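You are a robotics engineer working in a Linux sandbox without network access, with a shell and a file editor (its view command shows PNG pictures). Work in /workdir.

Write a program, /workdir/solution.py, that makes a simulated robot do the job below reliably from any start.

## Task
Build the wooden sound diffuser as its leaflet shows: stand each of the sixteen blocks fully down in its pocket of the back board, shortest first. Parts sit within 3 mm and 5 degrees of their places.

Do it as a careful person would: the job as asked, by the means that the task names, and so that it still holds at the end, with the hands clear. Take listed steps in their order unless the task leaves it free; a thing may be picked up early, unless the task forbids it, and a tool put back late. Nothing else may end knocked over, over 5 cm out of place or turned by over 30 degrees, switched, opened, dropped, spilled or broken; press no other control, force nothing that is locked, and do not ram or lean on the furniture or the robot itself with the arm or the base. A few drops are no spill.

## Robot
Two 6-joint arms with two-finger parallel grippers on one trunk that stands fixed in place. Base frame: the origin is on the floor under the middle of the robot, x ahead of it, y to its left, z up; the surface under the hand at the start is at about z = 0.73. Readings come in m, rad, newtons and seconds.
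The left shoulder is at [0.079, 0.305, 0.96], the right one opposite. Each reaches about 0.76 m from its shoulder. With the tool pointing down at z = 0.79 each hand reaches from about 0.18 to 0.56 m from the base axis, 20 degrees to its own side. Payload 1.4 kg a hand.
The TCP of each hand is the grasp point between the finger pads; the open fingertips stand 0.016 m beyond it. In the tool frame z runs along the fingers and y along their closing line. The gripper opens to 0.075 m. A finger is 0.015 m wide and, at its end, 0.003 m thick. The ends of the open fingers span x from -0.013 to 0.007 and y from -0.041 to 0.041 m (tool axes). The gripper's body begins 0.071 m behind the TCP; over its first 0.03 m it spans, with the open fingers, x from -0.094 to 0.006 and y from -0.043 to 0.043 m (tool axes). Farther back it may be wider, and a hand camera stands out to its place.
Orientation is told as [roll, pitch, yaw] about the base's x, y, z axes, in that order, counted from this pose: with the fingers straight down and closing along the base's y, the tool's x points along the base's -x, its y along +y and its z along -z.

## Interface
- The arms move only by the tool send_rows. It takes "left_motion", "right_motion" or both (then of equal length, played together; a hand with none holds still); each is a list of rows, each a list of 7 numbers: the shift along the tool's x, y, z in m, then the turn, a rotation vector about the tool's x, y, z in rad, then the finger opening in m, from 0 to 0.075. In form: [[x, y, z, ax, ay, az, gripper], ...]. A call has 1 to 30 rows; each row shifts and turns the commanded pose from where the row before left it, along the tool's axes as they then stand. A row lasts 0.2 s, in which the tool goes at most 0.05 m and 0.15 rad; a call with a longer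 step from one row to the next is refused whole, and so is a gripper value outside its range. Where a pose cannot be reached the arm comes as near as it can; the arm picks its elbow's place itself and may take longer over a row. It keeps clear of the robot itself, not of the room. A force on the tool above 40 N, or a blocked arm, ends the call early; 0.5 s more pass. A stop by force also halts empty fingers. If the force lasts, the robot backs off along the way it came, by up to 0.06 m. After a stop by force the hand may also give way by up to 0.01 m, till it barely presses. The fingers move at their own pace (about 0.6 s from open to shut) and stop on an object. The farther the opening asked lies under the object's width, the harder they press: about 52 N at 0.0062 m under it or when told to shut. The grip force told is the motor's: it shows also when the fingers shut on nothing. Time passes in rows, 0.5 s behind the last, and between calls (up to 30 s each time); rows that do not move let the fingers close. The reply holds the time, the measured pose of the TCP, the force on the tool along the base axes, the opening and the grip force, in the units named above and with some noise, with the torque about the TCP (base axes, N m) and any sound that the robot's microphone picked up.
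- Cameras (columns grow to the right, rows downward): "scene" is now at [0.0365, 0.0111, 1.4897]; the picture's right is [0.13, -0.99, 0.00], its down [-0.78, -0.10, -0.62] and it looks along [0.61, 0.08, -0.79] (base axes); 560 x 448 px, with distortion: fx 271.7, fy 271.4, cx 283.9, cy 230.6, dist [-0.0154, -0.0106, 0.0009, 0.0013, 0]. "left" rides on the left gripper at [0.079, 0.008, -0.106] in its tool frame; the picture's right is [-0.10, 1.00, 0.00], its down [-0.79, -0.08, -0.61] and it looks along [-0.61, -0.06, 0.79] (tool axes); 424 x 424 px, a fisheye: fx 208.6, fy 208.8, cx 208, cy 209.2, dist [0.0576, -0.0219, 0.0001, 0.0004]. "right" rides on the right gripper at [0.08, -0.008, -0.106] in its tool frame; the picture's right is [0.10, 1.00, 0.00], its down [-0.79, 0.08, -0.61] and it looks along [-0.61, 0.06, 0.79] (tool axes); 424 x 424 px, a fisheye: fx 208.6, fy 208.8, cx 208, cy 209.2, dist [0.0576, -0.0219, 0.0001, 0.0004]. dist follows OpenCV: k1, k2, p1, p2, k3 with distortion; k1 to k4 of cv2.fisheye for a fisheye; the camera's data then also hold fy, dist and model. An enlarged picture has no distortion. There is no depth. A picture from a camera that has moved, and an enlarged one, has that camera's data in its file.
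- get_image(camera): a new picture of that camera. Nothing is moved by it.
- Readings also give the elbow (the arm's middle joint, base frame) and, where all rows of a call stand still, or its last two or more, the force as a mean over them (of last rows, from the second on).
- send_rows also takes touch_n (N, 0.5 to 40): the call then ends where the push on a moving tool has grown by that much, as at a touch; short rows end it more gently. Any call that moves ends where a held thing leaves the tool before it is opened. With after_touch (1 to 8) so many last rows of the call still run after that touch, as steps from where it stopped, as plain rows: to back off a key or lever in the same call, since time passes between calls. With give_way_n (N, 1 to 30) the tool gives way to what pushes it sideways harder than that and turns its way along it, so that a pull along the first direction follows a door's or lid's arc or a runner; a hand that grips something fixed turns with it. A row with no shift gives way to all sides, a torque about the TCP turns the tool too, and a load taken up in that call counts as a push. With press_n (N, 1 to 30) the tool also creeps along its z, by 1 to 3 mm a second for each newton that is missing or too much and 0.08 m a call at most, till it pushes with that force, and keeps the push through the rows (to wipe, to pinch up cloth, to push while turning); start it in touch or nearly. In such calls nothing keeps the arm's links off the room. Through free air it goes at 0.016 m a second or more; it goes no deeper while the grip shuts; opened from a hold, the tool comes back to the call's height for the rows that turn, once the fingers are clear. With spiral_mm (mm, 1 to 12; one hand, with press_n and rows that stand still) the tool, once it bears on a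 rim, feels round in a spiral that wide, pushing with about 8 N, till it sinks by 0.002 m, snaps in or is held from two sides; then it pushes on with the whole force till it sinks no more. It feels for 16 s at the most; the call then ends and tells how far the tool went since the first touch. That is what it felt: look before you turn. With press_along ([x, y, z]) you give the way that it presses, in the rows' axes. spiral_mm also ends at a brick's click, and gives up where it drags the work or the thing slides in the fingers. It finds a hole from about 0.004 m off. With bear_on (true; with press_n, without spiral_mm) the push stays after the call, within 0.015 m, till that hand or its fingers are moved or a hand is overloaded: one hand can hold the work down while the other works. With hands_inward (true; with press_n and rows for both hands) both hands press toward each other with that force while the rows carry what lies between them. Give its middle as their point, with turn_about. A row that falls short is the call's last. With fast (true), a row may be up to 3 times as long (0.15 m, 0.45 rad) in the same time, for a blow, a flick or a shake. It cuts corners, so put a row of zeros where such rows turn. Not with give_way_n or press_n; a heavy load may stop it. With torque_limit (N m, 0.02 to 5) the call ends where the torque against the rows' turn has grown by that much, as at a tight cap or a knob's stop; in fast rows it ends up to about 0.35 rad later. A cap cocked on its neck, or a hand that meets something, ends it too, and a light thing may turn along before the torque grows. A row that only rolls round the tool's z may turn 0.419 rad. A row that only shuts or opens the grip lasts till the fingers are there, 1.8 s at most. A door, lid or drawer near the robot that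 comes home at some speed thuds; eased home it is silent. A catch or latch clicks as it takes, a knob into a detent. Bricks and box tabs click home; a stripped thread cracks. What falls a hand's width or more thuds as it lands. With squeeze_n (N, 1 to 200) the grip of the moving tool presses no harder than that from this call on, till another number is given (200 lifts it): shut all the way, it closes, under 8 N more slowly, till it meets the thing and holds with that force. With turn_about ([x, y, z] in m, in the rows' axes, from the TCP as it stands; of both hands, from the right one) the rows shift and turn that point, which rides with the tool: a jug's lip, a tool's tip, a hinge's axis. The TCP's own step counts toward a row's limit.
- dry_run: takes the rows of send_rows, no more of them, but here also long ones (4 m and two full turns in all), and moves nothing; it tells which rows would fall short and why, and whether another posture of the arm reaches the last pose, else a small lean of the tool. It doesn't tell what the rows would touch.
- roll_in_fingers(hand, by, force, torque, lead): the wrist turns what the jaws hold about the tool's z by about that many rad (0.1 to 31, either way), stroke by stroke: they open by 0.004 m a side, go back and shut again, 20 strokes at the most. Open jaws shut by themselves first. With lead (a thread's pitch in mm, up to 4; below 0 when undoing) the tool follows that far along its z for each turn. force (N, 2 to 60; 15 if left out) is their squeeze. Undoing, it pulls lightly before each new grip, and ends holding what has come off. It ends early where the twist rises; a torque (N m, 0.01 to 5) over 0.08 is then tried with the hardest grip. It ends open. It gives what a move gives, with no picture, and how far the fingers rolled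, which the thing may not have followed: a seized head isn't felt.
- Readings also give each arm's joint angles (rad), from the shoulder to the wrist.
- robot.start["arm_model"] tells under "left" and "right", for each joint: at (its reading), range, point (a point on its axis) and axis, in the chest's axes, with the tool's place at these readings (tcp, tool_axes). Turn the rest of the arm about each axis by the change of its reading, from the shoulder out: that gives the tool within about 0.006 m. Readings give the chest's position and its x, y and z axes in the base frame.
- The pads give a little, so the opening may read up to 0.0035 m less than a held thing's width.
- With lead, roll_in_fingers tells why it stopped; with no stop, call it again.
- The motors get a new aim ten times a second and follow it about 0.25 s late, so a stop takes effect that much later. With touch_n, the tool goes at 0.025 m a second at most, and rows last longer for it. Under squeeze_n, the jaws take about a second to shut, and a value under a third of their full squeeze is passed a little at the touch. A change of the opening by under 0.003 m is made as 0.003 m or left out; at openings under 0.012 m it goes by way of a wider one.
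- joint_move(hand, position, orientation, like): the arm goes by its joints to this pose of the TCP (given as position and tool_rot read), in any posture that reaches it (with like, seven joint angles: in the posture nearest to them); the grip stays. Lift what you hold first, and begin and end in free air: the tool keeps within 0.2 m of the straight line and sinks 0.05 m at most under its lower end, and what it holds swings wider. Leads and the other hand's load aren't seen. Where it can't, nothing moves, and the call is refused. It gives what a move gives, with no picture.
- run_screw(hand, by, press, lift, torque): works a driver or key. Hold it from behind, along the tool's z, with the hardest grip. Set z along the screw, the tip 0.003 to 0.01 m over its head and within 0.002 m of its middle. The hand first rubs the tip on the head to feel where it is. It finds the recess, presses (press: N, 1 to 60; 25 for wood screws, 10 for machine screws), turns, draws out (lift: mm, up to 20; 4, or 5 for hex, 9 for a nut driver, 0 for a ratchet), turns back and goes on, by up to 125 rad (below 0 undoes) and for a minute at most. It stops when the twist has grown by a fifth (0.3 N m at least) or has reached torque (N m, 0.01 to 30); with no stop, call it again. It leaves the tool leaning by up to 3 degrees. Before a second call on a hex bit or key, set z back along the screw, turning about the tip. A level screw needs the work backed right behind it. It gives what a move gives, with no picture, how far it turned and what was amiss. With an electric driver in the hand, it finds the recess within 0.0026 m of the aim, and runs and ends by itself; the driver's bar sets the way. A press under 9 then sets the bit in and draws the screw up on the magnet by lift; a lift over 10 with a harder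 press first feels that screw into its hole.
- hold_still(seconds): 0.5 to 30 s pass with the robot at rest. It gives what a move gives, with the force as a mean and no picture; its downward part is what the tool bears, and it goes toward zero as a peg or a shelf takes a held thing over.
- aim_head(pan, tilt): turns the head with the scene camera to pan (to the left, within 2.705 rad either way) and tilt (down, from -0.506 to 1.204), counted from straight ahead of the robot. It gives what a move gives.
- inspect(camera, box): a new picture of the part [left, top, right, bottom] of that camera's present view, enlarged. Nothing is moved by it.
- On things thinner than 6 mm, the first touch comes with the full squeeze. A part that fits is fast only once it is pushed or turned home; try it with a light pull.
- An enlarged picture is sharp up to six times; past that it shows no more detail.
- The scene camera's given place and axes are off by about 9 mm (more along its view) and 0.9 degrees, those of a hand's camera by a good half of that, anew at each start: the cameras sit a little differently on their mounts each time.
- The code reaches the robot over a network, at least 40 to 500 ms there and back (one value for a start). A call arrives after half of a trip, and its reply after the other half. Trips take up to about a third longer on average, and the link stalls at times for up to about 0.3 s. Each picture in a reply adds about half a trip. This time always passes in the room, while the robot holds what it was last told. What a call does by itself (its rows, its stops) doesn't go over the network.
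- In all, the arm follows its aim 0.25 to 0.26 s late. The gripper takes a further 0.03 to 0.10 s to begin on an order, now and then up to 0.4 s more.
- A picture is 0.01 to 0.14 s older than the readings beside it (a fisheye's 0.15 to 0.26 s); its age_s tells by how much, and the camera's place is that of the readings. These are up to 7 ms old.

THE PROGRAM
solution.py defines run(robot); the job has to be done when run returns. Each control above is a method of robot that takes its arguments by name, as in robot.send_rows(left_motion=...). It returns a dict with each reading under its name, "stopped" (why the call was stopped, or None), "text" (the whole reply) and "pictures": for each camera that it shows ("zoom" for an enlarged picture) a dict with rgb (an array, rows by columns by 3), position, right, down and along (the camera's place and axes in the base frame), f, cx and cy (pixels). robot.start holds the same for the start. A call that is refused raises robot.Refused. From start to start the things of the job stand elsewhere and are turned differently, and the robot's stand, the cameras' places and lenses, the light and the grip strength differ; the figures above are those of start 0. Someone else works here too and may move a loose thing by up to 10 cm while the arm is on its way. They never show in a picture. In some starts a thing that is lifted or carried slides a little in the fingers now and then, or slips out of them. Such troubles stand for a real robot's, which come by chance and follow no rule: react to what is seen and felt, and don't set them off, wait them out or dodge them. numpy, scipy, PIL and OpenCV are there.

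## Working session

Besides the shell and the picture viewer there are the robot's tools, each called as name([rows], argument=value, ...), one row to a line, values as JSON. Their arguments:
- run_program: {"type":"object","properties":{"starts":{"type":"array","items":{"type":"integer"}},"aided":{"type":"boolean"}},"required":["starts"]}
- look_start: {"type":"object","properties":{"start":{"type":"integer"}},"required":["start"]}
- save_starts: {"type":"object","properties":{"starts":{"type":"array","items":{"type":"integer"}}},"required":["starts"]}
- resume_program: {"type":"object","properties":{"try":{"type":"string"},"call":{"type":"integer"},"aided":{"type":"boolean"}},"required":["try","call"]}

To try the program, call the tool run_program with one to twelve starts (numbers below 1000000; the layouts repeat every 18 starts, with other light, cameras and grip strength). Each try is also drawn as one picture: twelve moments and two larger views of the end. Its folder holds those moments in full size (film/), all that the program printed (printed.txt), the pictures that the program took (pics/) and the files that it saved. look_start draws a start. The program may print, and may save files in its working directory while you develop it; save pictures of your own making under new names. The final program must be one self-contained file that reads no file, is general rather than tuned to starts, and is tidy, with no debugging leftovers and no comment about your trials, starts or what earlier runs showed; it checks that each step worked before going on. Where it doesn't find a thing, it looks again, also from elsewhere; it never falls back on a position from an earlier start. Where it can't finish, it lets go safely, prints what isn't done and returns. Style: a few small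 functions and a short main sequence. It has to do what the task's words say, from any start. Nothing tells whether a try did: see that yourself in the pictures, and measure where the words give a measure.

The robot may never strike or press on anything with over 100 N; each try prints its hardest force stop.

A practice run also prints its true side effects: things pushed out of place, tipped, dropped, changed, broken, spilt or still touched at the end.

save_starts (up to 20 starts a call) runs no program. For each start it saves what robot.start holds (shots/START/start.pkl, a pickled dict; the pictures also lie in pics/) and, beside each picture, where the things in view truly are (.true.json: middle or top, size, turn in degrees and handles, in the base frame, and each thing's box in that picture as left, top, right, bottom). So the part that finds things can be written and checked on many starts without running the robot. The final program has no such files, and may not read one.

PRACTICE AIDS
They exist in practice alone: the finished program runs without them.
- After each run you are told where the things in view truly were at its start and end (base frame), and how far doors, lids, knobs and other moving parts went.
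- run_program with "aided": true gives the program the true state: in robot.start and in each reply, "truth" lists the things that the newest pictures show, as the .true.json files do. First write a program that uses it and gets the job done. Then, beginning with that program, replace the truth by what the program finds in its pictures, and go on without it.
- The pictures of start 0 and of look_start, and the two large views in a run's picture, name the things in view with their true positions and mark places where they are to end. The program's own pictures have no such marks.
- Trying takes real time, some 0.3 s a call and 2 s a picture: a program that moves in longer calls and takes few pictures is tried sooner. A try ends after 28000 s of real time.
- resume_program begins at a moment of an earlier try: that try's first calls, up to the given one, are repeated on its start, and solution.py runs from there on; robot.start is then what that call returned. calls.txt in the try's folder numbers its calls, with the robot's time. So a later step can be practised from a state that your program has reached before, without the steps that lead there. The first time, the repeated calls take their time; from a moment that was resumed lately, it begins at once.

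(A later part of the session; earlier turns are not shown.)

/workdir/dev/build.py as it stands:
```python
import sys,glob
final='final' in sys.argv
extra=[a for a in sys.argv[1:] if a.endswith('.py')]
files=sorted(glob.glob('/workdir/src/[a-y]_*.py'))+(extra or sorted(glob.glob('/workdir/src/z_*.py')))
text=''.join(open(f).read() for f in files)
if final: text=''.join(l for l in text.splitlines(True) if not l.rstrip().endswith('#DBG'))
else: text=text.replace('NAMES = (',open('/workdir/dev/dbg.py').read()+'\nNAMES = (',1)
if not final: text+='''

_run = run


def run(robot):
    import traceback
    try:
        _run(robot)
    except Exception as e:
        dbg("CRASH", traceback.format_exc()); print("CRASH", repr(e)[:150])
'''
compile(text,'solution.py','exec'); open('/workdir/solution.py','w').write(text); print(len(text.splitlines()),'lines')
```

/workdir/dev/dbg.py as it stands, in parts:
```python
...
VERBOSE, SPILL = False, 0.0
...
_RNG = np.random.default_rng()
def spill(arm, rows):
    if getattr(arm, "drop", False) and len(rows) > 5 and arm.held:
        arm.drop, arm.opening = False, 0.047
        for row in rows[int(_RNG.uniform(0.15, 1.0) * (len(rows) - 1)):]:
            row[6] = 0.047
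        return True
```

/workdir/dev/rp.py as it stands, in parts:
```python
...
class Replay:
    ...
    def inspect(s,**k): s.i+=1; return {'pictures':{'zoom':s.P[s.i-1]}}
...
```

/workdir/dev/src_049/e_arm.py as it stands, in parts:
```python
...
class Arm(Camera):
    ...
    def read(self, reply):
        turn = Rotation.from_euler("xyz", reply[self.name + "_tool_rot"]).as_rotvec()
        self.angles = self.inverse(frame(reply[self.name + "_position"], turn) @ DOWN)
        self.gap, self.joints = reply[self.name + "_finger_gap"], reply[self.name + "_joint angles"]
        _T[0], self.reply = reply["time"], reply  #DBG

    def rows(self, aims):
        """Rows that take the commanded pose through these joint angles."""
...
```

```bash
cd /workdir; cat > solution.py <<'EOF'
def tell(tag, r):
    print(tag, r["time"], [round(x, 4) for x in r["right_position"]], r["right_tool_rot"], r["right_force"], r["right_torque"], r["right_finger_gap"], r["right_joint angles"], r.get("stopped"))


def run(robot):
    tell("start", robot.start)
    print(robot.start["text"][:600])
    tell("hold", robot.hold_still(seconds=0.5))
    tell("hold", robot.hold_still(seconds=1))
    robot.inspect(camera="right", box=[100, 100, 320, 320])
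    robot.inspect(camera="scene", box=[230, 200, 350, 296])
EOF
```

```text
(no output)
```

resume_program(try="049_start690", call=137)

```text
start 690: the program ran to its end; ended at 223 s after 4 calls; force stops 1, the hardest at 63 N; side effects: wd board is still touched; wd pale0 is still touched; picture: runs/050_start690/film.png
truly, at the start (base frame, m): pale diffuser block middle [0.45, -0.273, 0.745], turned -147.0 degrees; pale diffuser block middle [0.469, 0.2, 0.745], turned -80.0 degrees; pale diffuser block middle [0.283, 0.119, 0.745], turned 66.0 degrees; pale diffuser block middle [0.372, -0.305, 0.745], turned -65.0 degrees; orange diffuser block middle [0.307, 0.186, 0.755], turned 5.0 degrees; orange diffuser block middle [0.358, -0.208, 0.755], turned -90.0 degrees; orange diffuser block middle [0.241, -0.206, 0.755], turned 5.0 degrees; orange diffuser block middle [0.5, 0.12, 0.755], turned -126.0 degrees; teal diffuser block middle [0.537, 0.203, 0.765], turned 98.0 degrees; teal diffuser block middle [0.226, -0.295, 0.765], turned -60.0 degrees; teal diffuser block middle [0.297, -0.276, 0.765], turned 112.0 degrees; teal diffuser block middle [0.52, 0.002, 0.765], turned 22.0 degrees; dark diffuser block middle [0.465, -0.193, 0.775], turned 111.0 degrees; dark diffuser block middle [0.378, 0.193, 0.775], turned 26.0 degrees; dark diffuser block middle [0.428, 0.129, 0.775], turned 171.0 degrees; dark diffuser block middle [0.529, -0.274, 0.775], turned 56.0 degrees
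truly, at the end (base frame, m): pale diffuser block middle [0.303, -0.069, 0.761], turned -91.0 degrees; pale diffuser block middle [0.469, 0.2, 0.745], turned -80.0 degrees; pale diffuser block middle [0.393, 0.02, 0.76], turned -180.0 degrees; pale diffuser block middle [0.437, -0.114, 0.76], turned -1.0 degrees; orange diffuser block middle [0.307, 0.186, 0.755], turned 5.0 degrees; orange diffuser block middle [0.358, -0.208, 0.755], turned -90.0 degrees; orange diffuser block middle [0.241, -0.206, 0.755], turned 5.0 degrees; orange diffuser block middle [0.5, 0.12, 0.755], turned -126.0 degrees; teal diffuser block middle [0.537, 0.203, 0.765], turned 98.0 degrees; teal diffuser block middle [0.226, -0.295, 0.765], turned -60.0 degrees; teal diffuser block middle [0.297, -0.276, 0.765], turned 112.0 degrees; teal diffuser block middle [0.52, 0.002, 0.765], turned 22.0 degrees; dark diffuser block middle [0.465, -0.193, 0.775], turned 111.0 degrees; dark diffuser block middle [0.378, 0.193, 0.775], turned 26.0 degrees; dark diffuser block middle [0.428, 0.129, 0.775], turned 171.0 degrees; dark diffuser block middle [0.529, -0.274, 0.775], turned 56.0 degrees
start 220.2 [0.3041, -0.0561, 0.7902] [-0.126, -0.64, 1.686] [-6.1, -8.7, 23.0] [-0.08, 0.02, -0.13] 0.039 [0.66, 0.309, 0.0, 2.398, -0.045, 1.112, -0.871] None
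time: 220.2
left_position: [0.2643, 0.4465, 0.9989]
left_tool_rot: [0.028, 0.026, 0.291]
left_force: [0.8, 0.3, 0.7]
left_mean force: [1.26, 0.32, -0.01]
left_torque: [0.03, -0.01, 0.01]
left_finger_gap: 0.0559
left_grasp_force: 0.0
left_joint angles: [-0.553, 0.098, 0.0, 1.653, 1.41, 1.604, -0.262]
left_elbow: [0.0991, 0.3239, 1.2229]
right_position: [0.3041, -0.0561, 0.7902]
right_tool_rot: [-0.126, -0.64, 1.686]
right_force: [-6.1, -8.7, 23.0]
right_mean force: [-4.91, -8.7, 23.02]
right_torque: [-0.08, 0.02, -0.13]
right_finger_gap: 0.039
right_grasp_force: 57.7
right_joint angles: [0.66, 
hold 220.8 [0.3043, -0.0566, 0.7814] [-0.112, -0.641, 1.676] [-0.6, -2.6, 3.7] [-0.03, -0.15, -0.07] 0.039 [0.654, 0.344, 0.0, 2.398, -0.07, 1.107, -0.871] stopped (right hand): the force on the tool passed its limit at 63 N (the readings are from after the stop); the commanded pose is now the measured one
hold 222.4 [0.3042, -0.0565, 0.7816] [-0.112, -0.641, 1.676] [-0.5, -0.7, 3.3] [0.0, -0.1, 0.0] 0.039 [0.654, 0.342, 0.0, 2.398, -0.07, 1.107, -0.871] None
```

resume_program(try="049_start690", call=138)

```text
start 690: the program ran to its end; ended at 224 s after 4 calls; force stops 1, the hardest at 63 N; side effects: wd board is still touched; wd pale0 is still touched; picture: runs/051_start690/film.png
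truly, at the start (base frame, m): pale diffuser block middle [0.45, -0.273, 0.745], turned -147.0 degrees; pale diffuser block middle [0.469, 0.2, 0.745], turned -80.0 degrees; pale diffuser block middle [0.283, 0.119, 0.745], turned 66.0 degrees; pale diffuser block middle [0.372, -0.305, 0.745], turned -65.0 degrees; orange diffuser block middle [0.307, 0.186, 0.755], turned 5.0 degrees; orange diffuser block middle [0.358, -0.208, 0.755], turned -90.0 degrees; orange diffuser block middle [0.241, -0.206, 0.755], turned 5.0 degrees; orange diffuser block middle [0.5, 0.12, 0.755], turned -126.0 degrees; teal diffuser block middle [0.537, 0.203, 0.765], turned 98.0 degrees; teal diffuser block middle [0.226, -0.295, 0.765], turned -60.0 degrees; teal diffuser block middle [0.297, -0.276, 0.765], turned 112.0 degrees; teal diffuser block middle [0.52, 0.002, 0.765], turned 22.0 degrees; dark diffuser block middle [0.465, -0.193, 0.775], turned 111.0 degrees; dark diffuser block middle [0.378, 0.193, 0.775], turned 26.0 degrees; dark diffuser block middle [0.428, 0.129, 0.775], turned 171.0 degrees; dark diffuser block middle [0.529, -0.274, 0.775], turned 56.0 degrees
truly, at the end (base frame, m): pale diffuser block middle [0.303, -0.069, 0.761], turned -91.0 degrees; pale diffuser block middle [0.469, 0.2, 0.745], turned -80.0 degrees; pale diffuser block middle [0.393, 0.02, 0.76], turned -180.0 degrees; pale diffuser block middle [0.437, -0.114, 0.76], turned -1.0 degrees; orange diffuser block middle [0.307, 0.186, 0.755], turned 5.0 degrees; orange diffuser block middle [0.358, -0.208, 0.755], turned -90.0 degrees; orange diffuser block middle [0.241, -0.206, 0.755], turned 5.0 degrees; orange diffuser block middle [0.5, 0.12, 0.755], turned -126.0 degrees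; teal diffuser block middle [0.537, 0.203, 0.765], turned 98.0 degrees; teal diffuser block middle [0.226, -0.295, 0.765], turned -60.0 degrees; teal diffuser block middle [0.297, -0.276, 0.765], turned 112.0 degrees; teal diffuser block middle [0.52, 0.002, 0.765], turned 22.0 degrees; dark diffuser block middle [0.465, -0.193, 0.775], turned 111.0 degrees; dark diffuser block middle [0.378, 0.193, 0.775], turned 26.0 degrees; dark diffuser block middle [0.428, 0.129, 0.775], turned 171.0 degrees; dark diffuser block middle [0.529, -0.274, 0.775], turned 56.0 degrees
start 220.8 [0.3045, -0.0567, 0.7814] [-0.112, -0.641, 1.675] [-0.9, -1.4, 4.3] [-0.07, -0.07, -0.05] 0.039 [0.654, 0.344, 0.0, 2.398, -0.07, 1.107, -0.871] stopped in row 1 (right hand): the force on the tool passed its limit at 63 N (the readings are from after the stop); the commanded pose is now the measured one
time: 220.8
left_position: [0.2645, 0.4468, 0.9988]
left_tool_rot: [0.03, 0.026, 0.291]
left_force: [0.0, -0.1, 0.6]
left_torque: [0.04, -0.01, -0.01]
left_finger_gap: 0.0559
left_grasp_force: 0.0
left_joint angles: [-0.553, 0.098, 0.0, 1.653, 1.408, 1.606, -0.262]
left_elbow: [0.099, 0.3239, 1.223]
right_position: [0.3045, -0.0567, 0.7814]
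right_tool_rot: [-0.112, -0.641, 1.675]
right_force: [-0.9, -1.4, 4.3]
right_torque: [-0.07, -0.07, -0.05]
right_finger_gap: 0.039
right_grasp_force: 57.7
right_joint angles: [0.654, 0.344, 0.0, 2.398, -0.07, 1.107, -0.871]
right_elbow: [0.1461, -0.2341, 1.
hold 221.9 [0.3044, -0.0566, 0.7816] [-0.112, -0.641, 1.675] [-0.7, -1.9, 3.6] [-0.05, -0.09, -0.04] 0.039 [0.654, 0.342, 0.0, 2.398, -0.07, 1.107, -0.871] None
hold 223.5 [0.3044, -0.0566, 0.7816] [-0.112, -0.641, 1.675] [-0.9, -1.5, 2.6] [-0.04, -0.03, 0.01] 0.039 [0.654, 0.342, 0.0, 2.398, -0.07, 1.107, -0.871] None
```

```bash
cd /workdir; cp dev/final_049.py solution.py
```

```text
(no output)
```

```bash
cd /workdir/dev; cat dbg.py; cat ev
```

```text
import pickle, time
np.set_printoptions(precision=2, suppress=True, linewidth=220)
VERBOSE, SPILL = False, 0.0
_LOG, _N, _T, _LAST = open("dbg.txt", "w"), [0], [0.0], {}


def dbg(*a):
    print("%.0f p%d" % (_T[0], _N[0]), *a, file=_LOG, flush=True)


def deg(t):
    return np.r_[t[:3] * 1e3, np.degrees(t[3:])]


def keep(camera, reply):
    _N[0] += 1
    _LAST.update(reply=reply, truth=reply.get("truth"))


def show(v, world, arm=None, extra=()):
    im = np.ascontiguousarray((255 * (v.rgb / 255.) ** 0.7).astype(np.uint8))
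    items = [(world.landmarks(v, arm.boxes() if arm else [])[0], (0, 255, 0))] + [(e, (255, 0, 255)) for e in extra]
    for P, col in items:
        for a, b in v.pixels(P):
            cv2.line(im, tuple(int(x) for x in a * 16), tuple(int(x) for x in b * 16), col, 1, cv2.LINE_AA, 4)
    cv2.imwrite("v%03d.jpg" % _N[0], im[..., ::-1])


def state(tag, world, arms, **more):
    plain = lambda v: None if isinstance(v, View) else [plain(x) for x in v] if isinstance(v, (list, tuple)) else {k: plain(x) for k, x in v.items()} if isinstance(v, dict) else v
    pickle.dump(dict(world=plain({k: v for k, v in vars(world).items() if k != 'change'}), arms=[plain({k: v for k, v in vars(a).items() if k not in ("robot", "reply")}) for a in arms], **more), open("st_%s.pkl" % tag, "wb"))


def audit(world):
    return ""


_RNG = np.random.default_rng()


def spill(arm, rows):
    if getattr(arm, "drop", False) and len(rows) > 5 and arm.held:
        arm.drop, arm.opening = False, 0.047
        for row in rows[int(_RNG.uniform(0.15, 1.0) * (len(rows) - 1)):]:
            row[6] = 0.047
        return True

#!/bin/bash
# ev RUNPREFIX : events worth a look
for d in /workdir/runs/$1*; do echo "== $(basename $d) rim $(grep -c RIM $d/dbg.txt) slid $(grep -c SLID $d/dbg.txt) relays $(grep -c 'MOVE.*None' $d/dbg.txt) high $(grep -c HIGH $d/dbg.txt) doubt $(grep -c doubt $d/dbg.txt)"; /workdir/dev/lg $(basename $d) | grep -E "MISHAP|LOST|DOUBT|SHORT|FOUND|RESET|confirm [0-]|DIAG${2:+|$2}" | cut -c1-120 | head -${3:-14}; done
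```

```bash
cd /workdir/dev; python - <<'EOF'
t=open('dbg.py').read()
t=t.replace('''def spill(arm, rows):
''','''def spill(arm, rows):
    if arm.held and arm.opening == 0 and arm.source is not getattr(arm, "seen", None):
        arm.seen = arm.source
        if _RNG.random() < SPILL and len(rows) > 3:
            arm.opening = 0.047
            for row in rows[-3:]:
                row[6] = 0.047
            return True
''').replace('False, 0.0','False, 0.13')
open('dbg.py','w').write(t)
EOF
python build.py; grep -n "SPILL" ../solution.py
```

```text
1763 lines
16:VERBOSE, SPILL = False, 0.13
57:        if _RNG.random() < SPILL and len(rows) > 3:
1674:        arm.drop = _RNG.random() < SPILL  #DBG
```

run_program(starts=[692,631,632,633,636,639,641,643])

```text
start 692: the program ran to its end; ended at 1324 s after 730 calls; force stops 0; side effects: none; picture: runs/052_start692/film.png
truly, at the start (base frame, m): pale diffuser block middle [0.585, 0.03, 0.745], turned -11.0 degrees; pale diffuser block middle [0.43, 0.215, 0.745], turned -21.0 degrees; pale diffuser block middle [0.331, 0.118, 0.745], turned -131.0 degrees; pale diffuser block middle [0.577, -0.273, 0.745], turned -105.0 degrees; orange diffuser block middle [0.496, 0.128, 0.755], turned -55.0 degrees; orange diffuser block middle [0.591, -0.133, 0.755], turned -3.0 degrees; orange diffuser block middle [0.322, -0.205, 0.755], turned 178.0 degrees; orange diffuser block middle [0.564, -0.053, 0.755], turned -1.0 degrees; teal diffuser block middle [0.659, 0.221, 0.765], turned -128.0 degrees; teal diffuser block middle [0.29, -0.368, 0.765], turned 36.0 degrees; teal diffuser block middle [0.306, -0.299, 0.765], turned 113.0 degrees; teal diffuser block middle [0.602, 0.093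, 0.765], turned -90.0 degrees; dark diffuser block middle [0.504, -0.269, 0.775], turned -141.0 degrees; dark diffuser block middle [0.405, 0.152, 0.775], turned -92.0 degrees; dark diffuser block middle [0.342, 0.201, 0.775], turned -13.0 degrees; dark diffuser block middle [0.596, 0.152, 0.775], turned -98.0 degrees
truly, at the end (base frame, m): pale diffuser block middle [0.353, -0.069, 0.76], turned -90.0 degrees; pale diffuser block middle [0.443, 0.02, 0.76], turned 90.0 degrees; pale diffuser block middle [0.488, -0.114, 0.76], turned 180.0 degrees; pale diffuser block middle [0.398, -0.024, 0.76], turned -90.0 degrees; orange diffuser block middle [0.353, 0.02, 0.77], turned -90.0 degrees; orange diffuser block middle [0.443, -0.114, 0.77], turned 0.0 degrees; orange diffuser block middle [0.398, -0.069, 0.77], turned -180.0 degrees; orange diffuser block middle [0.487, -0.024, 0.77], turned 0.0 degrees; teal diffuser block middle [0.64, 0.226, 0.765], turned -88.0 degrees; teal diffuser block middle [0.488, -0.069, 0.78], turned 90.0 degrees; teal diffuser block middle [0.442, -0.025, 0.78], turned -180.0 degrees; teal diffuser block middle [0.602, 0.093, 0.765], turned -90.0 degrees; dark diffuser block middle [0.504, -0.269, 0.775], turned -141.0 degrees; dark diffuser block middle [0.405, 0.152, 0.775], turned -92.0 degrees; dark diffuser block middle [0.342, 0.201, 0.775], turned -13.0 degrees; dark diffuser block middle [0.596, 0.152, 0.775], turned -98.0 degrees
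rom 0 to 0.075.
Trying anew: 0.1347 is not a number from 0 to 0.075.
Trying anew: 0.1347 is not a number from 0 to 0.075.
Trying anew: 0.1347 is not a number from 0 to 0.075.
Trying anew: 0.1347 is not a number from 0 to 0.075.
Trying anew: 0.1347 is not a number from 0 to 0.075.
Trying anew: 0.1347 is not a number from 0 to 0.075.
Trying anew: 0.1347 is not a number from 0 to 0.075.
Trying anew: 0.1347 is not a number from 0 to 0.075.
Trying anew: 0.1347 is not a number from 0 to 0.075.
Trying anew: 0.1347 is not a number from 0 to 0.075.
Trying anew: 0.1347 is not a number from 0 to 0.075.
Trying anew: 0.1347 is not a number from 0 to 0.075.
Trying anew: 0.1347 is not a number from 0 to 0.075.
Trying anew: 0.1347 is not a number from 0 to 0.075.
Trying anew: 0.1347 is not a number from 0 to 0.075.
Trying anew: 0.1347 is not a number from 0 to 0.075.
Trying anew: 0.1347 is not a number from 0 to 0.075.
Trying anew: 0.1347 is not a number from 0 to 0.075.
Trying anew: 0.1347 is not a number from 0 to 0.075.
Trying anew: 0.1347 is not a number from 0 to 0.075.
Trying anew: 0.1347 is not a number from 0 to 0.075.
Trying anew: 0.1347 is not a number from 0 to 0.075.
Trying anew: 0.1347 is not a number from 0 to 0.075.
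Trying anew: 0.1347 is not a number from 0 to 0.075.
Trying anew: 0.1347 is not a number from 0 to 0.075.
Trying anew: 0.1347 is not a number from 0 to 0.075.
Trying anew: 0.1347 is not a number from 0 to 0.075.
Trying anew: 0.1347 is not a number from 0 to 0.075.
Trying anew: 0.1347 is not a number from 0 to 0.075.
Trying anew: 0.1347 is not a number from 0 to 0.075.
Trying anew: 0.1347 is not a number from 0 to 0.075.
Trying anew: 0.1347 is not a number from 0 to 0.075.
Trying anew: 0.1347 is not a number from 0 to 0.075.
Trying anew: 0.1347 is not a number from 0 to 0.075.
Trying anew: 0.1347 is not a number from 0 to 0.075.
Trying anew: 0.1347 is not a number from 0 to 0.075.
Trying anew: 0.1347 is not a number from 0 to 0.075.
Trying anew: 0.1347 is not a number from 0 to 0.075.
Trying anew: 0.1347 is not a number from 0 to 0.075.
Trying anew: 0.1347 is not a number from 0 to 0.075.
Trying anew: 0.1347 is not a number from 0 to 0.075.
Trying anew: 0.1347 is not a number from 0 to 0.075.
Trying anew: 0.1347 is not a number from 0 to 0.075.
Trying anew: 0.1347 is not a number from 0 to 0.075.
Trying anew: 0.1347 is not a number from 0 to 0.075.
Trying anew: 0.1347 is not a number from 0 to 0.075.
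Not done: pockets still empty: teal 2, dark 4

start 631: the program ran to its end; ended at 530 s after 384 calls; force stops 0; side effects: none; picture: runs/052_start631/film.png
truly, at the start (base frame, m): pale diffuser block middle [0.568, -0.334, 0.745], turned 166.0 degrees; pale diffuser block middle [0.431, 0.109, 0.745], turned -92.0 degrees; pale diffuser block middle [0.412, 0.19, 0.745], turned 89.0 degrees; pale diffuser block middle [0.594, -0.21, 0.745], turned -98.0 degrees; orange diffuser block middle [0.592, 0.147, 0.755], turned -146.0 degrees; orange diffuser block middle [0.304, -0.29, 0.755], turned -137.0 degrees; orange diffuser block middle [0.519, -0.205, 0.755], turned 3.0 degrees; orange diffuser block middle [0.588, 0.033, 0.755], turned -59.0 degrees; teal diffuser block middle [0.456, -0.235, 0.765], turned -161.0 degrees; teal diffuser block middle [0.379, -0.21, 0.765], turned 20.0 degrees; teal diffuser block middle [0.293, -0.212, 0.765], turned -73.0 degrees; teal diffuser block middle [0.302, 0.122, 0.765], turned 1.0 degrees; dark diffuser block middle [0.422, -0.32, 0.775], turned 14.0 degrees; dark diffuser block middle [0.362, 0.126, 0.775], turned 78.0 degrees; dark diffuser block middle [0.493, 0.133, 0.775], turned 8.0 degrees; dark diffuser block middle [0.567, -0.086, 0.775], turned -100.0 degrees
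truly, at the end (base frame, m): pale diffuser block middle [0.398, -0.025, 0.76], turned 180.0 degrees; pale diffuser block middle [0.442, 0.02, 0.76], turned -90.0 degrees; pale diffuser block middle [0.353, -0.07, 0.76], turned -90.0 degrees; pale diffuser block middle [0.488, -0.114, 0.76], turned -90.0 degrees; orange diffuser block middle [0.602, 0.146, 0.755], turned -153.0 degrees; orange diffuser block middle [0.298, -0.285, 0.755], turned -137.0 degrees; orange diffuser block middle [0.353, 0.02, 0.77], turned 91.0 degrees; orange diffuser block middle [0.588, 0.033, 0.755], turned -59.0 degrees; teal diffuser block middle [0.456, -0.235, 0.765], turned -161.0 degrees; teal diffuser block middle [0.379, -0.21, 0.765], turned 20.0 degrees; teal diffuser block middle [0.293, -0.212, 0.765], turned -73.0 degrees; teal diffuser block middle [0.302, 0.122, 0.765], turned 1.0 degrees; dark diffuser block middle [0.422, -0.32, 0.775], turned 14.0 degrees; dark diffuser block middle [0.362, 0.126, 0.775], turned 78.0 degrees; dark diffuser block middle [0.518, 0.12, 0.775], turned 60.0 degrees; dark diffuser block middle [0.567, -0.086, 0.775], turned -100.0 degrees
.075.
Trying anew: 0.1347 is not a number from 0 to 0.075.
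Trying anew: 0.1347 is not a number from 0 to 0.075.
Trying anew: 0.1347 is not a number from 0 to 0.075.
Trying anew: 0.1347 is not a number from 0 to 0.075.
Trying anew: 0.1347 is not a number from 0 to 0.075.
Trying anew: 0.1347 is not a number from 0 to 0.075.
Trying anew: 0.1347 is not a number from 0 to 0.075.
Trying anew: 0.1347 is not a number from 0 to 0.075.
Trying anew: 0.1347 is not a number from 0 to 0.075.
Trying anew: 0.1347 is not a number from 0 to 0.075.
Trying anew: 0.1347 is not a number from 0 to 0.075.
Trying anew: 0.1347 is not a number from 0 to 0.075.
Trying anew: 0.1347 is not a number from 0 to 0.075.
Trying anew: 0.1347 is not a number from 0 to 0.075.
Trying anew: 0.1347 is not a number from 0 to 0.075.
Trying anew: 0.1347 is not a number from 0 to 0.075.
Trying anew: 0.1347 is not a number from 0 to 0.075.
Trying anew: 0.1347 is not a number from 0 to 0.075.
Trying anew: 0.1347 is not a number from 0 to 0.075.
Trying anew: 0.1347 is not a number from 0 to 0.075.
Trying anew: 0.1347 is not a number from 0 to 0.075.
Trying anew: 0.1347 is not a number from 0 to 0.075.
Trying anew: 0.1347 is not a number from 0 to 0.075.
Trying anew: 0.1347 is not a number from 0 to 0.075.
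Trying anew: 0.1347 is not a number from 0 to 0.075.
Trying anew: 0.1347 is not a number from 0 to 0.075.
Trying anew: 0.1347 is not a number from 0 to 0.075.
Trying anew: 0.1347 is not a number from 0 to 0.075.
Trying anew: 0.1347 is not a number from 0 to 0.075.
Trying anew: 0.1347 is not a number from 0 to 0.075.
Trying anew: 0.1347 is not a number from 0 to 0.075.
Trying anew: 0.1347 is not a number from 0 to 0.075.
Trying anew: 0.1347 is not a number from 0 to 0.075.
Trying anew: 0.1347 is not a number from 0 to 0.075.
Trying anew: 0.1347 is not a number from 0 to 0.075.
Trying anew: 0.1347 is not a number from 0 to 0.075.
Trying anew: 0.1347 is not a number from 0 to 0.075.
Trying anew: 0.1347 is not a number from 0 to 0.075.
Trying anew: 0.1347 is not a number from 0 to 0.075.
Trying anew: 0.1347 is not a number from 0 to 0.075.
Trying anew: 0.1347 is not a number from 0 to 0.075.
Trying anew: 0.1347 is not a number from 0 to 0.075.
Trying anew: 0.1347 is not a number from 0 to 0.075.
Trying anew: 0.1347 is not a number from 0 to 0.075.
Trying anew: 0.1347 is not a number from 0 to 0.075.
Trying anew: 0.1347 is not a number from 0 to 0.075.
Not done: pockets still empty: orange 3, teal 4, dark 4

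start 632: the program ran to its end; ended at 566 s after 399 calls; force stops 0; side effects: none; picture: runs/052_start632/film.png
truly, at the start (base frame, m): pale diffuser block middle [0.576, -0.211, 0.745], turned 51.0 degrees; pale diffuser block middle [0.398, 0.113, 0.745], turned 101.0 degrees; pale diffuser block middle [0.587, 0.103, 0.745], turned -160.0 degrees; pale diffuser block middle [0.59, -0.318, 0.745], turned -164.0 degrees; orange diffuser block middle [0.476, 0.185, 0.755], turned -71.0 degrees; orange diffuser block middle [0.462, -0.213, 0.755], turned 164.0 degrees; orange diffuser block middle [0.326, -0.32, 0.755], turned 143.0 degrees; orange diffuser block middle [0.373, 0.205, 0.755], turned 32.0 degrees; teal diffuser block middle [0.581, 0.0, 0.765], turned 51.0 degrees; teal diffuser block middle [0.378, -0.228, 0.765], turned 175.0 degrees; teal diffuser block middle [0.298, -0.247, 0.765], turned -53.0 degrees; teal diffuser block middle [0.503, 0.112, 0.765], turned 3.0 degrees; dark diffuser block middle [0.429, -0.311, 0.775], turned -15.0 degrees; dark diffuser block middle [0.275, 0.12, 0.775], turned -173.0 degrees; dark diffuser block middle [0.266, 0.194, 0.775], turned 179.0 degrees; dark diffuser block middle [0.585, -0.085, 0.775], turned -91.0 degrees
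truly, at the end (base frame, m): pale diffuser block middle [0.353, -0.069, 0.76], turned 0.0 degrees; pale diffuser block middle [0.397, -0.025, 0.76], turned 0.0 degrees; pale diffuser block middle [0.443, 0.02, 0.76], turned 180.0 degrees; pale diffuser block middle [0.487, -0.114, 0.76], turned -90.0 degrees; orange diffuser block middle [0.414, 0.2, 0.75], turned 126.0 degrees; orange diffuser block middle [0.462, -0.213, 0.755], turned 164.0 degrees; orange diffuser block middle [0.443, -0.114, 0.77], turned -180.0 degrees; orange diffuser block middle [0.353, 0.02, 0.77], turned 0.0 degrees; teal diffuser block middle [0.581, 0.0, 0.765], turned 51.0 degrees; teal diffuser block middle [0.378, -0.228, 0.765], turned 175.0 degrees; teal diffuser block middle [0.298, -0.247, 0.765], turned -53.0 degrees; teal diffuser block middle [0.503, 0.112, 0.765], turned 3.0 degrees; dark diffuser block middle [0.429, -0.311, 0.775], turned -15.0 degrees; dark diffuser block middle [0.275, 0.12, 0.775], turned -173.0 degrees; dark diffuser block middle [0.266, 0.194, 0.775], turned 179.0 degrees; dark diffuser block middle [0.585, -0.085, 0.775], turned -91.0 degrees
.075.
Trying anew: 0.1347 is not a number from 0 to 0.075.
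Trying anew: 0.1347 is not a number from 0 to 0.075.
Trying anew: 0.1347 is not a number from 0 to 0.075.
Trying anew: 0.1347 is not a number from 0 to 0.075.
Trying anew: 0.1347 is not a number from 0 to 0.075.
Trying anew: 0.1347 is not a number from 0 to 0.075.
Trying anew: 0.1347 is not a number from 0 to 0.075.
Trying anew: 0.1347 is not a number from 0 to 0.075.
Trying anew: 0.1347 is not a number from 0 to 0.075.
Trying anew: 0.1347 is not a number from 0 to 0.075.
Trying anew: 0.1347 is not a number from 0 to 0.075.
Trying anew: 0.1347 is not a number from 0 to 0.075.
Trying anew: 0.1347 is not a number from 0 to 0.075.
Trying anew: 0.1347 is not a number from 0 to 0.075.
Trying anew: 0.1347 is not a number from 0 to 0.075.
Trying anew: 0.1347 is not a number from 0 to 0.075.
Trying anew: 0.1347 is not a number from 0 to 0.075.
Trying anew: 0.1347 is not a number from 0 to 0.075.
Trying anew: 0.1347 is not a number from 0 to 0.075.
Trying anew: 0.1347 is not a number from 0 to 0.075.
Trying anew: 0.1347 is not a number from 0 to 0.075.
Trying anew: 0.1347 is not a number from 0 to 0.075.
Trying anew: 0.1347 is not a number from 0 to 0.075.
Trying anew: 0.1347 is not a number from 0 to 0.075.
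Trying anew: 0.1347 is not a number from 0 to 0.075.
Trying anew: 0.1347 is not a number from 0 to 0.075.
Trying anew: 0.1347 is not a number from 0 to 0.075.
Trying anew: 0.1347 is not a number from 0 to 0.075.
Trying anew: 0.1347 is not a number from 0 to 0.075.
Trying anew: 0.1347 is not a number from 0 to 0.075.
Trying anew: 0.1347 is not a number from 0 to 0.075.
Trying anew: 0.1347 is not a number from 0 to 0.075.
Trying anew: 0.1347 is not a number from 0 to 0.075.
Trying anew: 0.1347 is not a number from 0 to 0.075.
Trying anew: 0.1347 is not a number from 0 to 0.075.
Trying anew: 0.1347 is not a number from 0 to 0.075.
Trying anew: 0.1347 is not a number from 0 to 0.075.
Trying anew: 0.1347 is not a number from 0 to 0.075.
Trying anew: 0.1347 is not a number from 0 to 0.075.
Trying anew: 0.1347 is not a number from 0 to 0.075.
Trying anew: 0.1347 is not a number from 0 to 0.075.
Trying anew: 0.1347 is not a number from 0 to 0.075.
Trying anew: 0.1347 is not a number from 0 to 0.075.
Trying anew: 0.1347 is not a number from 0 to 0.075.
Trying anew: 0.1347 is not a number from 0 to 0.075.
Trying anew: 0.1347 is not a number from 0 to 0.075.
Not done: pockets still empty: orange 2, teal 4, dark 4

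start 633: the program ran to its end; ended at 172 s after 160 calls; force stops 0; side effects: none; picture: runs/052_start633/film.png
truly, at the start (base frame, m): pale diffuser block middle [0.314, -0.106, 0.745], turned -77.0 degrees; pale diffuser block middle [0.477, 0.15, 0.745], turned -114.0 degrees; pale diffuser block middle [0.387, 0.221, 0.745], turned -116.0 degrees; pale diffuser block middle [0.48, -0.207, 0.745], turned 136.0 degrees; orange diffuser block middle [0.541, 0.267, 0.755], turned 25.0 degrees; orange diffuser block middle [0.622, -0.17, 0.755], turned -32.0 degrees; orange diffuser block middle [0.619, -0.28, 0.755], turned -120.0 degrees; orange diffuser block middle [0.627, 0.041, 0.755], turned -95.0 degrees; teal diffuser block middle [0.544, 0.2, 0.765], turned -96.0 degrees; teal diffuser block middle [0.367, 0.143, 0.765], turned -180.0 degrees; teal diffuser block middle [0.345, -0.219, 0.765], turned -73.0 degrees; teal diffuser block middle [0.632, 0.101, 0.765], turned -1.0 degrees; dark diffuser block middle [0.553, -0.166, 0.775], turned -19.0 degrees; dark diffuser block middle [0.477, 0.222, 0.775], turned -90.0 degrees; dark diffuser block middle [0.615, 0.224, 0.775], turned 66.0 degrees; dark diffuser block middle [0.634, -0.034, 0.775], turned -83.0 degrees
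truly, at the end (base frame, m): pale diffuser block middle [0.403, -0.019, 0.76], turned -90.0 degrees; pale diffuser block middle [0.477, 0.15, 0.745], turned -114.0 degrees; pale diffuser block middle [0.387, 0.221, 0.745], turned -116.0 degrees; pale diffuser block middle [0.436, -0.161, 0.745], turned 108.0 degrees; orange diffuser block middle [0.541, 0.267, 0.755], turned 25.0 degrees; orange diffuser block middle [0.622, -0.17, 0.755], turned -32.0 degrees; orange diffuser block middle [0.619, -0.28, 0.755], turned -120.0 degrees; orange diffuser block middle [0.627, 0.041, 0.755], turned -95.0 degrees; teal diffuser block middle [0.544, 0.2, 0.765], turned -96.0 degrees; teal diffuser block middle [0.367, 0.143, 0.765], turned -180.0 degrees; teal diffuser block middle [0.345, -0.219, 0.765], turned -73.0 degrees; teal diffuser block middle [0.632, 0.101, 0.765], turned -1.0 degrees; dark diffuser block middle [0.553, -0.166, 0.775], turned -19.0 degrees; dark diffuser block middle [0.477, 0.222, 0.775], turned -90.0 degrees; dark diffuser block middle [0.615, 0.224, 0.775], turned 66.0 degrees; dark diffuser block middle [0.634, -0.034, 0.775], turned -83.0 degrees
ying anew: 0.1347 is not a number from 0 to 0.075.
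Trying anew: 0.1347 is not a number from 0 to 0.075.
Trying anew: 0.1347 is not a number from 0 to 0.075.
Trying anew: 0.1347 is not a number from 0 to 0.075.
Trying anew: 0.1347 is not a number from 0 to 0.075.
Trying anew: 0.1347 is not a number from 0 to 0.075.
Trying anew: 0.1347 is not a number from 0 to 0.075.
Trying anew: 0.1347 is not a number from 0 to 0.075.
Trying anew: 0.1347 is not a number from 0 to 0.075.
Trying anew: 0.1347 is not a number from 0 to 0.075.
Trying anew: 0.1347 is not a number from 0 to 0.075.
Trying anew: 0.1347 is not a number from 0 to 0.075.
Trying anew: 0.1347 is not a number from 0 to 0.075.
Trying anew: 0.1347 is not a number from 0 to 0.075.
Trying anew: 0.1347 is not a number from 0 to 0.075.
Trying anew: 0.1347 is not a number from 0 to 0.075.
Trying anew: 0.1347 is not a number from 0 to 0.075.
Trying anew: 0.1347 is not a number from 0 to 0.075.
Trying anew: 0.1347 is not a number from 0 to 0.075.
Trying anew: 0.1347 is not a number from 0 to 0.075.
Trying anew: 0.1347 is not a number from 0 to 0.075.
Trying anew: 0.1347 is not a number from 0 to 0.075.
Trying anew: 0.1347 is not a number from 0 to 0.075.
Trying anew: 0.1347 is not a number from 0 to 0.075.
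Trying anew: 0.1347 is not a number from 0 to 0.075.
Trying anew: 0.1347 is not a number from 0 to 0.075.
Trying anew: 0.1347 is not a number from 0 to 0.075.
Trying anew: 0.1347 is not a number from 0 to 0.075.
Trying anew: 0.1347 is not a number from 0 to 0.075.
Trying anew: 0.1347 is not a number from 0 to 0.075.
Trying anew: 0.1347 is not a number from 0 to 0.075.
Trying anew: 0.1347 is not a number from 0 to 0.075.
Trying anew: 0.1347 is not a number from 0 to 0.075.
Trying anew: 0.1347 is not a number from 0 to 0.075.
Trying anew: 0.1347 is not a number from 0 to 0.075.
Trying anew: 0.1347 is not a number from 0 to 0.075.
Trying anew: 0.1347 is not a number from 0 to 0.075.
Trying anew: 0.1347 is not a number from 0 to 0.075.
Trying anew: 0.1347 is not a number from 0 to 0.075.
Trying anew: 0.1347 is not a number from 0 to 0.075.
Trying anew: 0.1347 is not a number from 0 to 0.075.
Trying anew: 0.1347 is not a number from 0 to 0.075.
Trying anew: 0.1347 is not a number from 0 to 0.075.
Trying anew: 0.1347 is not a number from 0 to 0.075.
Trying anew: 0.1347 is not a number from 0 to 0.075.
Trying anew: 0.1347 is not a number from 0 to 0.075.
Not done: pockets still empty: pale 3, orange 4, teal 4, dark 4

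start 636: the program ran to its end; ended at 206 s after 160 calls; force stops 0; side effects: none; picture: runs/052_start636/film.png
truly, at the start (base frame, m): pale diffuser block middle [0.45, -0.273, 0.745], turned -147.0 degrees; pale diffuser block middle [0.469, 0.2, 0.745], turned -80.0 degrees; pale diffuser block middle [0.283, 0.118, 0.745], turned 66.0 degrees; pale diffuser block middle [0.372, -0.305, 0.745], turned -65.0 degrees; orange diffuser block middle [0.307, 0.186, 0.755], turned 5.0 degrees; orange diffuser block middle [0.358, -0.208, 0.755], turned -90.0 degrees; orange diffuser block middle [0.241, -0.206, 0.755], turned 5.0 degrees; orange diffuser block middle [0.501, 0.12, 0.755], turned -126.0 degrees; teal diffuser block middle [0.537, 0.203, 0.765], turned 98.0 degrees; teal diffuser block middle [0.226, -0.295, 0.765], turned -60.0 degrees; teal diffuser block middle [0.297, -0.277, 0.765], turned 112.0 degrees; teal diffuser block middle [0.52, 0.002, 0.765], turned 22.0 degrees; dark diffuser block middle [0.465, -0.193, 0.775], turned 111.0 degrees; dark diffuser block middle [0.378, 0.193, 0.775], turned 26.0 degrees; dark diffuser block middle [0.428, 0.129, 0.775], turned 171.0 degrees; dark diffuser block middle [0.529, -0.275, 0.775], turned 56.0 degrees
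truly, at the end (base frame, m): pale diffuser block middle [0.45, -0.273, 0.745], turned -147.0 degrees; pale diffuser block middle [0.469, 0.2, 0.745], turned -80.0 degrees; pale diffuser block middle [0.348, -0.025, 0.76], turned 90.0 degrees; pale diffuser block middle [0.355, -0.268, 0.745], turned -83.0 degrees; orange diffuser block middle [0.307, 0.186, 0.755], turned 5.0 degrees; orange diffuser block middle [0.358, -0.206, 0.755], turned -87.0 degrees; orange diffuser block middle [0.241, -0.206, 0.755], turned 5.0 degrees; orange diffuser block middle [0.501, 0.12, 0.755], turned -126.0 degrees; teal diffuser block middle [0.537, 0.203, 0.765], turned 98.0 degrees; teal diffuser block middle [0.226, -0.295, 0.765], turned -60.0 degrees; teal diffuser block middle [0.297, -0.277, 0.765], turned 112.0 degrees; teal diffuser block middle [0.52, 0.002, 0.765], turned 22.0 degrees; dark diffuser block middle [0.465, -0.193, 0.775], turned 111.0 degrees; dark diffuser block middle [0.378, 0.193, 0.775], turned 26.0 degrees; dark diffuser block middle [0.428, 0.129, 0.775], turned 171.0 degrees; dark diffuser block middle [0.529, -0.275, 0.775], turned 56.0 degrees
ying anew: 0.1347 is not a number from 0 to 0.075.
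Trying anew: 0.1347 is not a number from 0 to 0.075.
Trying anew: 0.1347 is not a number from 0 to 0.075.
Trying anew: 0.1347 is not a number from 0 to 0.075.
Trying anew: 0.1347 is not a number from 0 to 0.075.
Trying anew: 0.1347 is not a number from 0 to 0.075.
Trying anew: 0.1347 is not a number from 0 to 0.075.
Trying anew: 0.1347 is not a number from 0 to 0.075.
Trying anew: 0.1347 is not a number from 0 to 0.075.
Trying anew: 0.1347 is not a number from 0 to 0.075.
Trying anew: 0.1347 is not a number from 0 to 0.075.
Trying anew: 0.1347 is not a number from 0 to 0.075.
Trying anew: 0.1347 is not a number from 0 to 0.075.
Trying anew: 0.1347 is not a number from 0 to 0.075.
Trying anew: 0.1347 is not a number from 0 to 0.075.
Trying anew: 0.1347 is not a number from 0 to 0.075.
Trying anew: 0.1347 is not a number from 0 to 0.075.
Trying anew: 0.1347 is not a number from 0 to 0.075.
Trying anew: 0.1347 is not a number from 0 to 0.075.
Trying anew: 0.1347 is not a number from 0 to 0.075.
Trying anew: 0.1347 is not a number from 0 to 0.075.
Trying anew: 0.1347 is not a number from 0 to 0.075.
Trying anew: 0.1347 is not a number from 0 to 0.075.
Trying anew: 0.1347 is not a number from 0 to 0.075.
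Trying anew: 0.1347 is not a number from 0 to 0.075.
Trying anew: 0.1347 is not a number from 0 to 0.075.
Trying anew: 0.1347 is not a number from 0 to 0.075.
Trying anew: 0.1347 is not a number from 0 to 0.075.
Trying anew: 0.1347 is not a number from 0 to 0.075.
Trying anew: 0.1347 is not a number from 0 to 0.075.
Trying anew: 0.1347 is not a number from 0 to 0.075.
Trying anew: 0.1347 is not a number from 0 to 0.075.
Trying anew: 0.1347 is not a number from 0 to 0.075.
Trying anew: 0.1347 is not a number from 0 to 0.075.
Trying anew: 0.1347 is not a number from 0 to 0.075.
Trying anew: 0.1347 is not a number from 0 to 0.075.
Trying anew: 0.1347 is not a number from 0 to 0.075.
Trying anew: 0.1347 is not a number from 0 to 0.075.
Trying anew: 0.1347 is not a number from 0 to 0.075.
Trying anew: 0.1347 is not a number from 0 to 0.075.
Trying anew: 0.1347 is not a number from 0 to 0.075.
Trying anew: 0.1347 is not a number from 0 to 0.075.
Trying anew: 0.1347 is not a number from 0 to 0.075.
Trying anew: 0.1347 is not a number from 0 to 0.075.
Trying anew: 0.1347 is not a number from 0 to 0.075.
Trying anew: 0.1347 is not a number from 0 to 0.075.
Not done: pockets still empty: pale 3, orange 4, teal 4, dark 4

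start 639: the program ran to its end; ended at 435 s after 339 calls; force stops 0; side effects: none; picture: runs/052_start639/film.png
truly, at the start (base frame, m): pale diffuser block middle [0.629, -0.182, 0.745], turned 57.0 degrees; pale diffuser block middle [0.425, 0.113, 0.745], turned -79.0 degrees; pale diffuser block middle [0.336, 0.185, 0.745], turned 86.0 degrees; pale diffuser block middle [0.638, -0.107, 0.745], turned 40.0 degrees; orange diffuser block middle [0.318, 0.121, 0.755], turned 52.0 degrees; orange diffuser block middle [0.481, -0.291, 0.755], turned 84.0 degrees; orange diffuser block middle [0.542, -0.217, 0.755], turned -128.0 degrees; orange diffuser block middle [0.614, -0.021, 0.755], turned 3.0 degrees; teal diffuser block middle [0.487, 0.112, 0.765], turned -99.0 degrees; teal diffuser block middle [0.399, -0.216, 0.765], turned -173.0 degrees; teal diffuser block middle [0.4, -0.287, 0.765], turned -49.0 degrees; teal diffuser block middle [0.618, 0.071, 0.765], turned -172.0 degrees; dark diffuser block middle [0.466, -0.204, 0.775], turned -102.0 degrees; dark diffuser block middle [0.535, 0.202, 0.775], turned 13.0 degrees; dark diffuser block middle [0.405, 0.193, 0.775], turned 100.0 degrees; dark diffuser block middle [0.612, -0.305, 0.775], turned 87.0 degrees
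truly, at the end (base frame, m): pale diffuser block middle [0.448, -0.024, 0.76], turned 0.0 degrees; pale diffuser block middle [0.442, 0.024, 0.772], turned -21.0 degrees; pale diffuser block middle [0.403, -0.069, 0.76], turned 90.0 degrees; pale diffuser block middle [0.638, -0.107, 0.745], turned 40.0 degrees; orange diffuser block middle [0.318, 0.121, 0.755], turned 52.0 degrees; orange diffuser block middle [0.481, -0.291, 0.755], turned 84.0 degrees; orange diffuser block middle [0.542, -0.217, 0.755], turned -128.0 degrees; orange diffuser block middle [0.614, -0.021, 0.755], turned 3.0 degrees; teal diffuser block middle [0.487, 0.112, 0.765], turned -99.0 degrees; teal diffuser block middle [0.399, -0.216, 0.765], turned -173.0 degrees; teal diffuser block middle [0.4, -0.287, 0.765], turned -49.0 degrees; teal diffuser block middle [0.618, 0.071, 0.765], turned -172.0 degrees; dark diffuser block middle [0.466, -0.204, 0.775], turned -102.0 degrees; dark diffuser block middle [0.535, 0.202, 0.775], turned 13.0 degrees; dark diffuser block middle [0.453, 0.2, 0.775], turned 60.0 degrees; dark diffuser block middle [0.612, -0.305, 0.775], turned 87.0 degrees
ying anew: 0.1347 is not a number from 0 to 0.075.
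Trying anew: 0.1347 is not a number from 0 to 0.075.
Trying anew: 0.1347 is not a number from 0 to 0.075.
Trying anew: 0.1347 is not a number from 0 to 0.075.
Trying anew: 0.1347 is not a number from 0 to 0.075.
Trying anew: 0.1347 is not a number from 0 to 0.075.
Trying anew: 0.1347 is not a number from 0 to 0.075.
Trying anew: 0.1347 is not a number from 0 to 0.075.
Trying anew: 0.1347 is not a number from 0 to 0.075.
Trying anew: 0.1347 is not a number from 0 to 0.075.
Trying anew: 0.1347 is not a number from 0 to 0.075.
Trying anew: 0.1347 is not a number from 0 to 0.075.
Trying anew: 0.1347 is not a number from 0 to 0.075.
Trying anew: 0.1347 is not a number from 0 to 0.075.
Trying anew: 0.1347 is not a number from 0 to 0.075.
Trying anew: 0.1347 is not a number from 0 to 0.075.
Trying anew: 0.1347 is not a number from 0 to 0.075.
Trying anew: 0.1347 is not a number from 0 to 0.075.
Trying anew: 0.1347 is not a number from 0 to 0.075.
Trying anew: 0.1347 is not a number from 0 to 0.075.
Trying anew: 0.1347 is not a number from 0 to 0.075.
Trying anew: 0.1347 is not a number from 0 to 0.075.
Trying anew: 0.1347 is not a number from 0 to 0.075.
Trying anew: 0.1347 is not a number from 0 to 0.075.
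Trying anew: 0.1347 is not a number from 0 to 0.075.
Trying anew: 0.1347 is not a number from 0 to 0.075.
Trying anew: 0.1347 is not a number from 0 to 0.075.
Trying anew: 0.1347 is not a number from 0 to 0.075.
Trying anew: 0.1347 is not a number from 0 to 0.075.
Trying anew: 0.1347 is not a number from 0 to 0.075.
Trying anew: 0.1347 is not a number from 0 to 0.075.
Trying anew: 0.1347 is not a number from 0 to 0.075.
Trying anew: 0.1347 is not a number from 0 to 0.075.
Trying anew: 0.1347 is not a number from 0 to 0.075.
Trying anew: 0.1347 is not a number from 0 to 0.075.
Trying anew: 0.1347 is not a number from 0 to 0.075.
Trying anew: 0.1347 is not a number from 0 to 0.075.
Trying anew: 0.1347 is not a number from 0 to 0.075.
Trying anew: 0.1347 is not a number from 0 to 0.075.
Trying anew: 0.1347 is not a number from 0 to 0.075.
Trying anew: 0.1347 is not a number from 0 to 0.075.
Trying anew: 0.1347 is not a number from 0 to 0.075.
Trying anew: 0.1347 is not a number from 0 to 0.075.
Trying anew: 0.1347 is not a number from 0 to 0.075.
Trying anew: 0.1347 is not a number from 0 to 0.075.
Trying anew: 0.1347 is not a number from 0 to 0.075.
Not done: pockets still empty: pale 2, orange 4, teal 4, dark 4

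start 641: the program ran to its end; ended at 419 s after 303 calls; force stops 0; side effects: none; picture: runs/052_start641/film.png
truly, at the start (base frame, m): pale diffuser block middle [0.455, -0.196, 0.745], turned -22.0 degrees; pale diffuser block middle [0.285, 0.128, 0.745], turned 19.0 degrees; pale diffuser block middle [0.649, 0.191, 0.745], turned 162.0 degrees; pale diffuser block middle [0.579, -0.158, 0.745], turned -167.0 degrees; orange diffuser block middle [0.578, -0.063, 0.755], turned 163.0 degrees; orange diffuser block middle [0.536, -0.271, 0.755], turned -72.0 degrees; orange diffuser block middle [0.322, -0.315, 0.755], turned 55.0 degrees; orange diffuser block middle [0.34, 0.194, 0.755], turned 87.0 degrees; teal diffuser block middle [0.403, 0.209, 0.765], turned 109.0 degrees; teal diffuser block middle [0.285, -0.235, 0.765], turned -80.0 degrees; teal diffuser block middle [0.459, -0.271, 0.765], turned 32.0 degrees; teal diffuser block middle [0.578, 0.076, 0.765], turned -53.0 degrees; dark diffuser block middle [0.576, -0.337, 0.775], turned -6.0 degrees; dark diffuser block middle [0.493, 0.198, 0.775], turned -61.0 degrees; dark diffuser block middle [0.371, 0.123, 0.775], turned -92.0 degrees; dark diffuser block middle [0.478, 0.122, 0.775], turned -167.0 degrees
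truly, at the end (base frame, m): pale diffuser block middle [0.353, -0.069, 0.76], turned -90.0 degrees; pale diffuser block middle [0.398, -0.025, 0.76], turned 90.0 degrees; pale diffuser block middle [0.443, 0.02, 0.76], turned 180.0 degrees; pale diffuser block middle [0.488, -0.114, 0.76], turned 180.0 degrees; orange diffuser block middle [0.606, -0.035, 0.75], turned 99.0 degrees; orange diffuser block middle [0.536, -0.271, 0.755], turned -72.0 degrees; orange diffuser block middle [0.442, -0.114, 0.77], turned 90.0 degrees; orange diffuser block middle [0.34, 0.194, 0.755], turned 87.0 degrees; teal diffuser block middle [0.403, 0.209, 0.765], turned 109.0 degrees; teal diffuser block middle [0.285, -0.235, 0.765], turned -80.0 degrees; teal diffuser block middle [0.459, -0.271, 0.765], turned 32.0 degrees; teal diffuser block middle [0.578, 0.076, 0.765], turned -53.0 degrees; dark diffuser block middle [0.576, -0.337, 0.775], turned -6.0 degrees; dark diffuser block middle [0.286, 0.127, 0.775], turned -31.0 degrees; dark diffuser block middle [0.371, 0.123, 0.775], turned -92.0 degrees; dark diffuser block middle [0.478, 0.122, 0.775], turned -167.0 degrees
.075.
Trying anew: 0.1347 is not a number from 0 to 0.075.
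Trying anew: 0.1347 is not a number from 0 to 0.075.
Trying anew: 0.1347 is not a number from 0 to 0.075.
Trying anew: 0.1347 is not a number from 0 to 0.075.
Trying anew: 0.1347 is not a number from 0 to 0.075.
Trying anew: 0.1347 is not a number from 0 to 0.075.
Trying anew: 0.1347 is not a number from 0 to 0.075.
Trying anew: 0.1347 is not a number from 0 to 0.075.
Trying anew: 0.1347 is not a number from 0 to 0.075.
Trying anew: 0.1347 is not a number from 0 to 0.075.
Trying anew: 0.1347 is not a number from 0 to 0.075.
Trying anew: 0.1347 is not a number from 0 to 0.075.
Trying anew: 0.1347 is not a number from 0 to 0.075.
Trying anew: 0.1347 is not a number from 0 to 0.075.
Trying anew: 0.1347 is not a number from 0 to 0.075.
Trying anew: 0.1347 is not a number from 0 to 0.075.
Trying anew: 0.1347 is not a number from 0 to 0.075.
Trying anew: 0.1347 is not a number from 0 to 0.075.
Trying anew: 0.1347 is not a number from 0 to 0.075.
Trying anew: 0.1347 is not a number from 0 to 0.075.
Trying anew: 0.1347 is not a number from 0 to 0.075.
Trying anew: 0.1347 is not a number from 0 to 0.075.
Trying anew: 0.1347 is not a number from 0 to 0.075.
Trying anew: 0.1347 is not a number from 0 to 0.075.
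Trying anew: 0.1347 is not a number from 0 to 0.075.
Trying anew: 0.1347 is not a number from 0 to 0.075.
Trying anew: 0.1347 is not a number from 0 to 0.075.
Trying anew: 0.1347 is not a number from 0 to 0.075.
Trying anew: 0.1347 is not a number from 0 to 0.075.
Trying anew: 0.1347 is not a number from 0 to 0.075.
Trying anew: 0.1347 is not a number from 0 to 0.075.
Trying anew: 0.1347 is not a number from 0 to 0.075.
Trying anew: 0.1347 is not a number from 0 to 0.075.
Trying anew: 0.1347 is not a number from 0 to 0.075.
Trying anew: 0.1347 is not a number from 0 to 0.075.
Trying anew: 0.1347 is not a number from 0 to 0.075.
Trying anew: 0.1347 is not a number from 0 to 0.075.
Trying anew: 0.1347 is not a number from 0 to 0.075.
Trying anew: 0.1347 is not a number from 0 to 0.075.
Trying anew: 0.1347 is not a number from 0 to 0.075.
Trying anew: 0.1347 is not a number from 0 to 0.075.
Trying anew: 0.1347 is not a number from 0 to 0.075.
Trying anew: 0.1347 is not a number from 0 to 0.075.
Trying anew: 0.1347 is not a number from 0 to 0.075.
Trying anew: 0.1347 is not a number from 0 to 0.075.
Trying anew: 0.1347 is not a number from 0 to 0.075.
Not done: pockets still empty: orange 3, teal 4, dark 4

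start 643: the program ran to its end; ended at 614 s after 445 calls; force stops 0; side effects: none; picture: runs/052_start643/film.png
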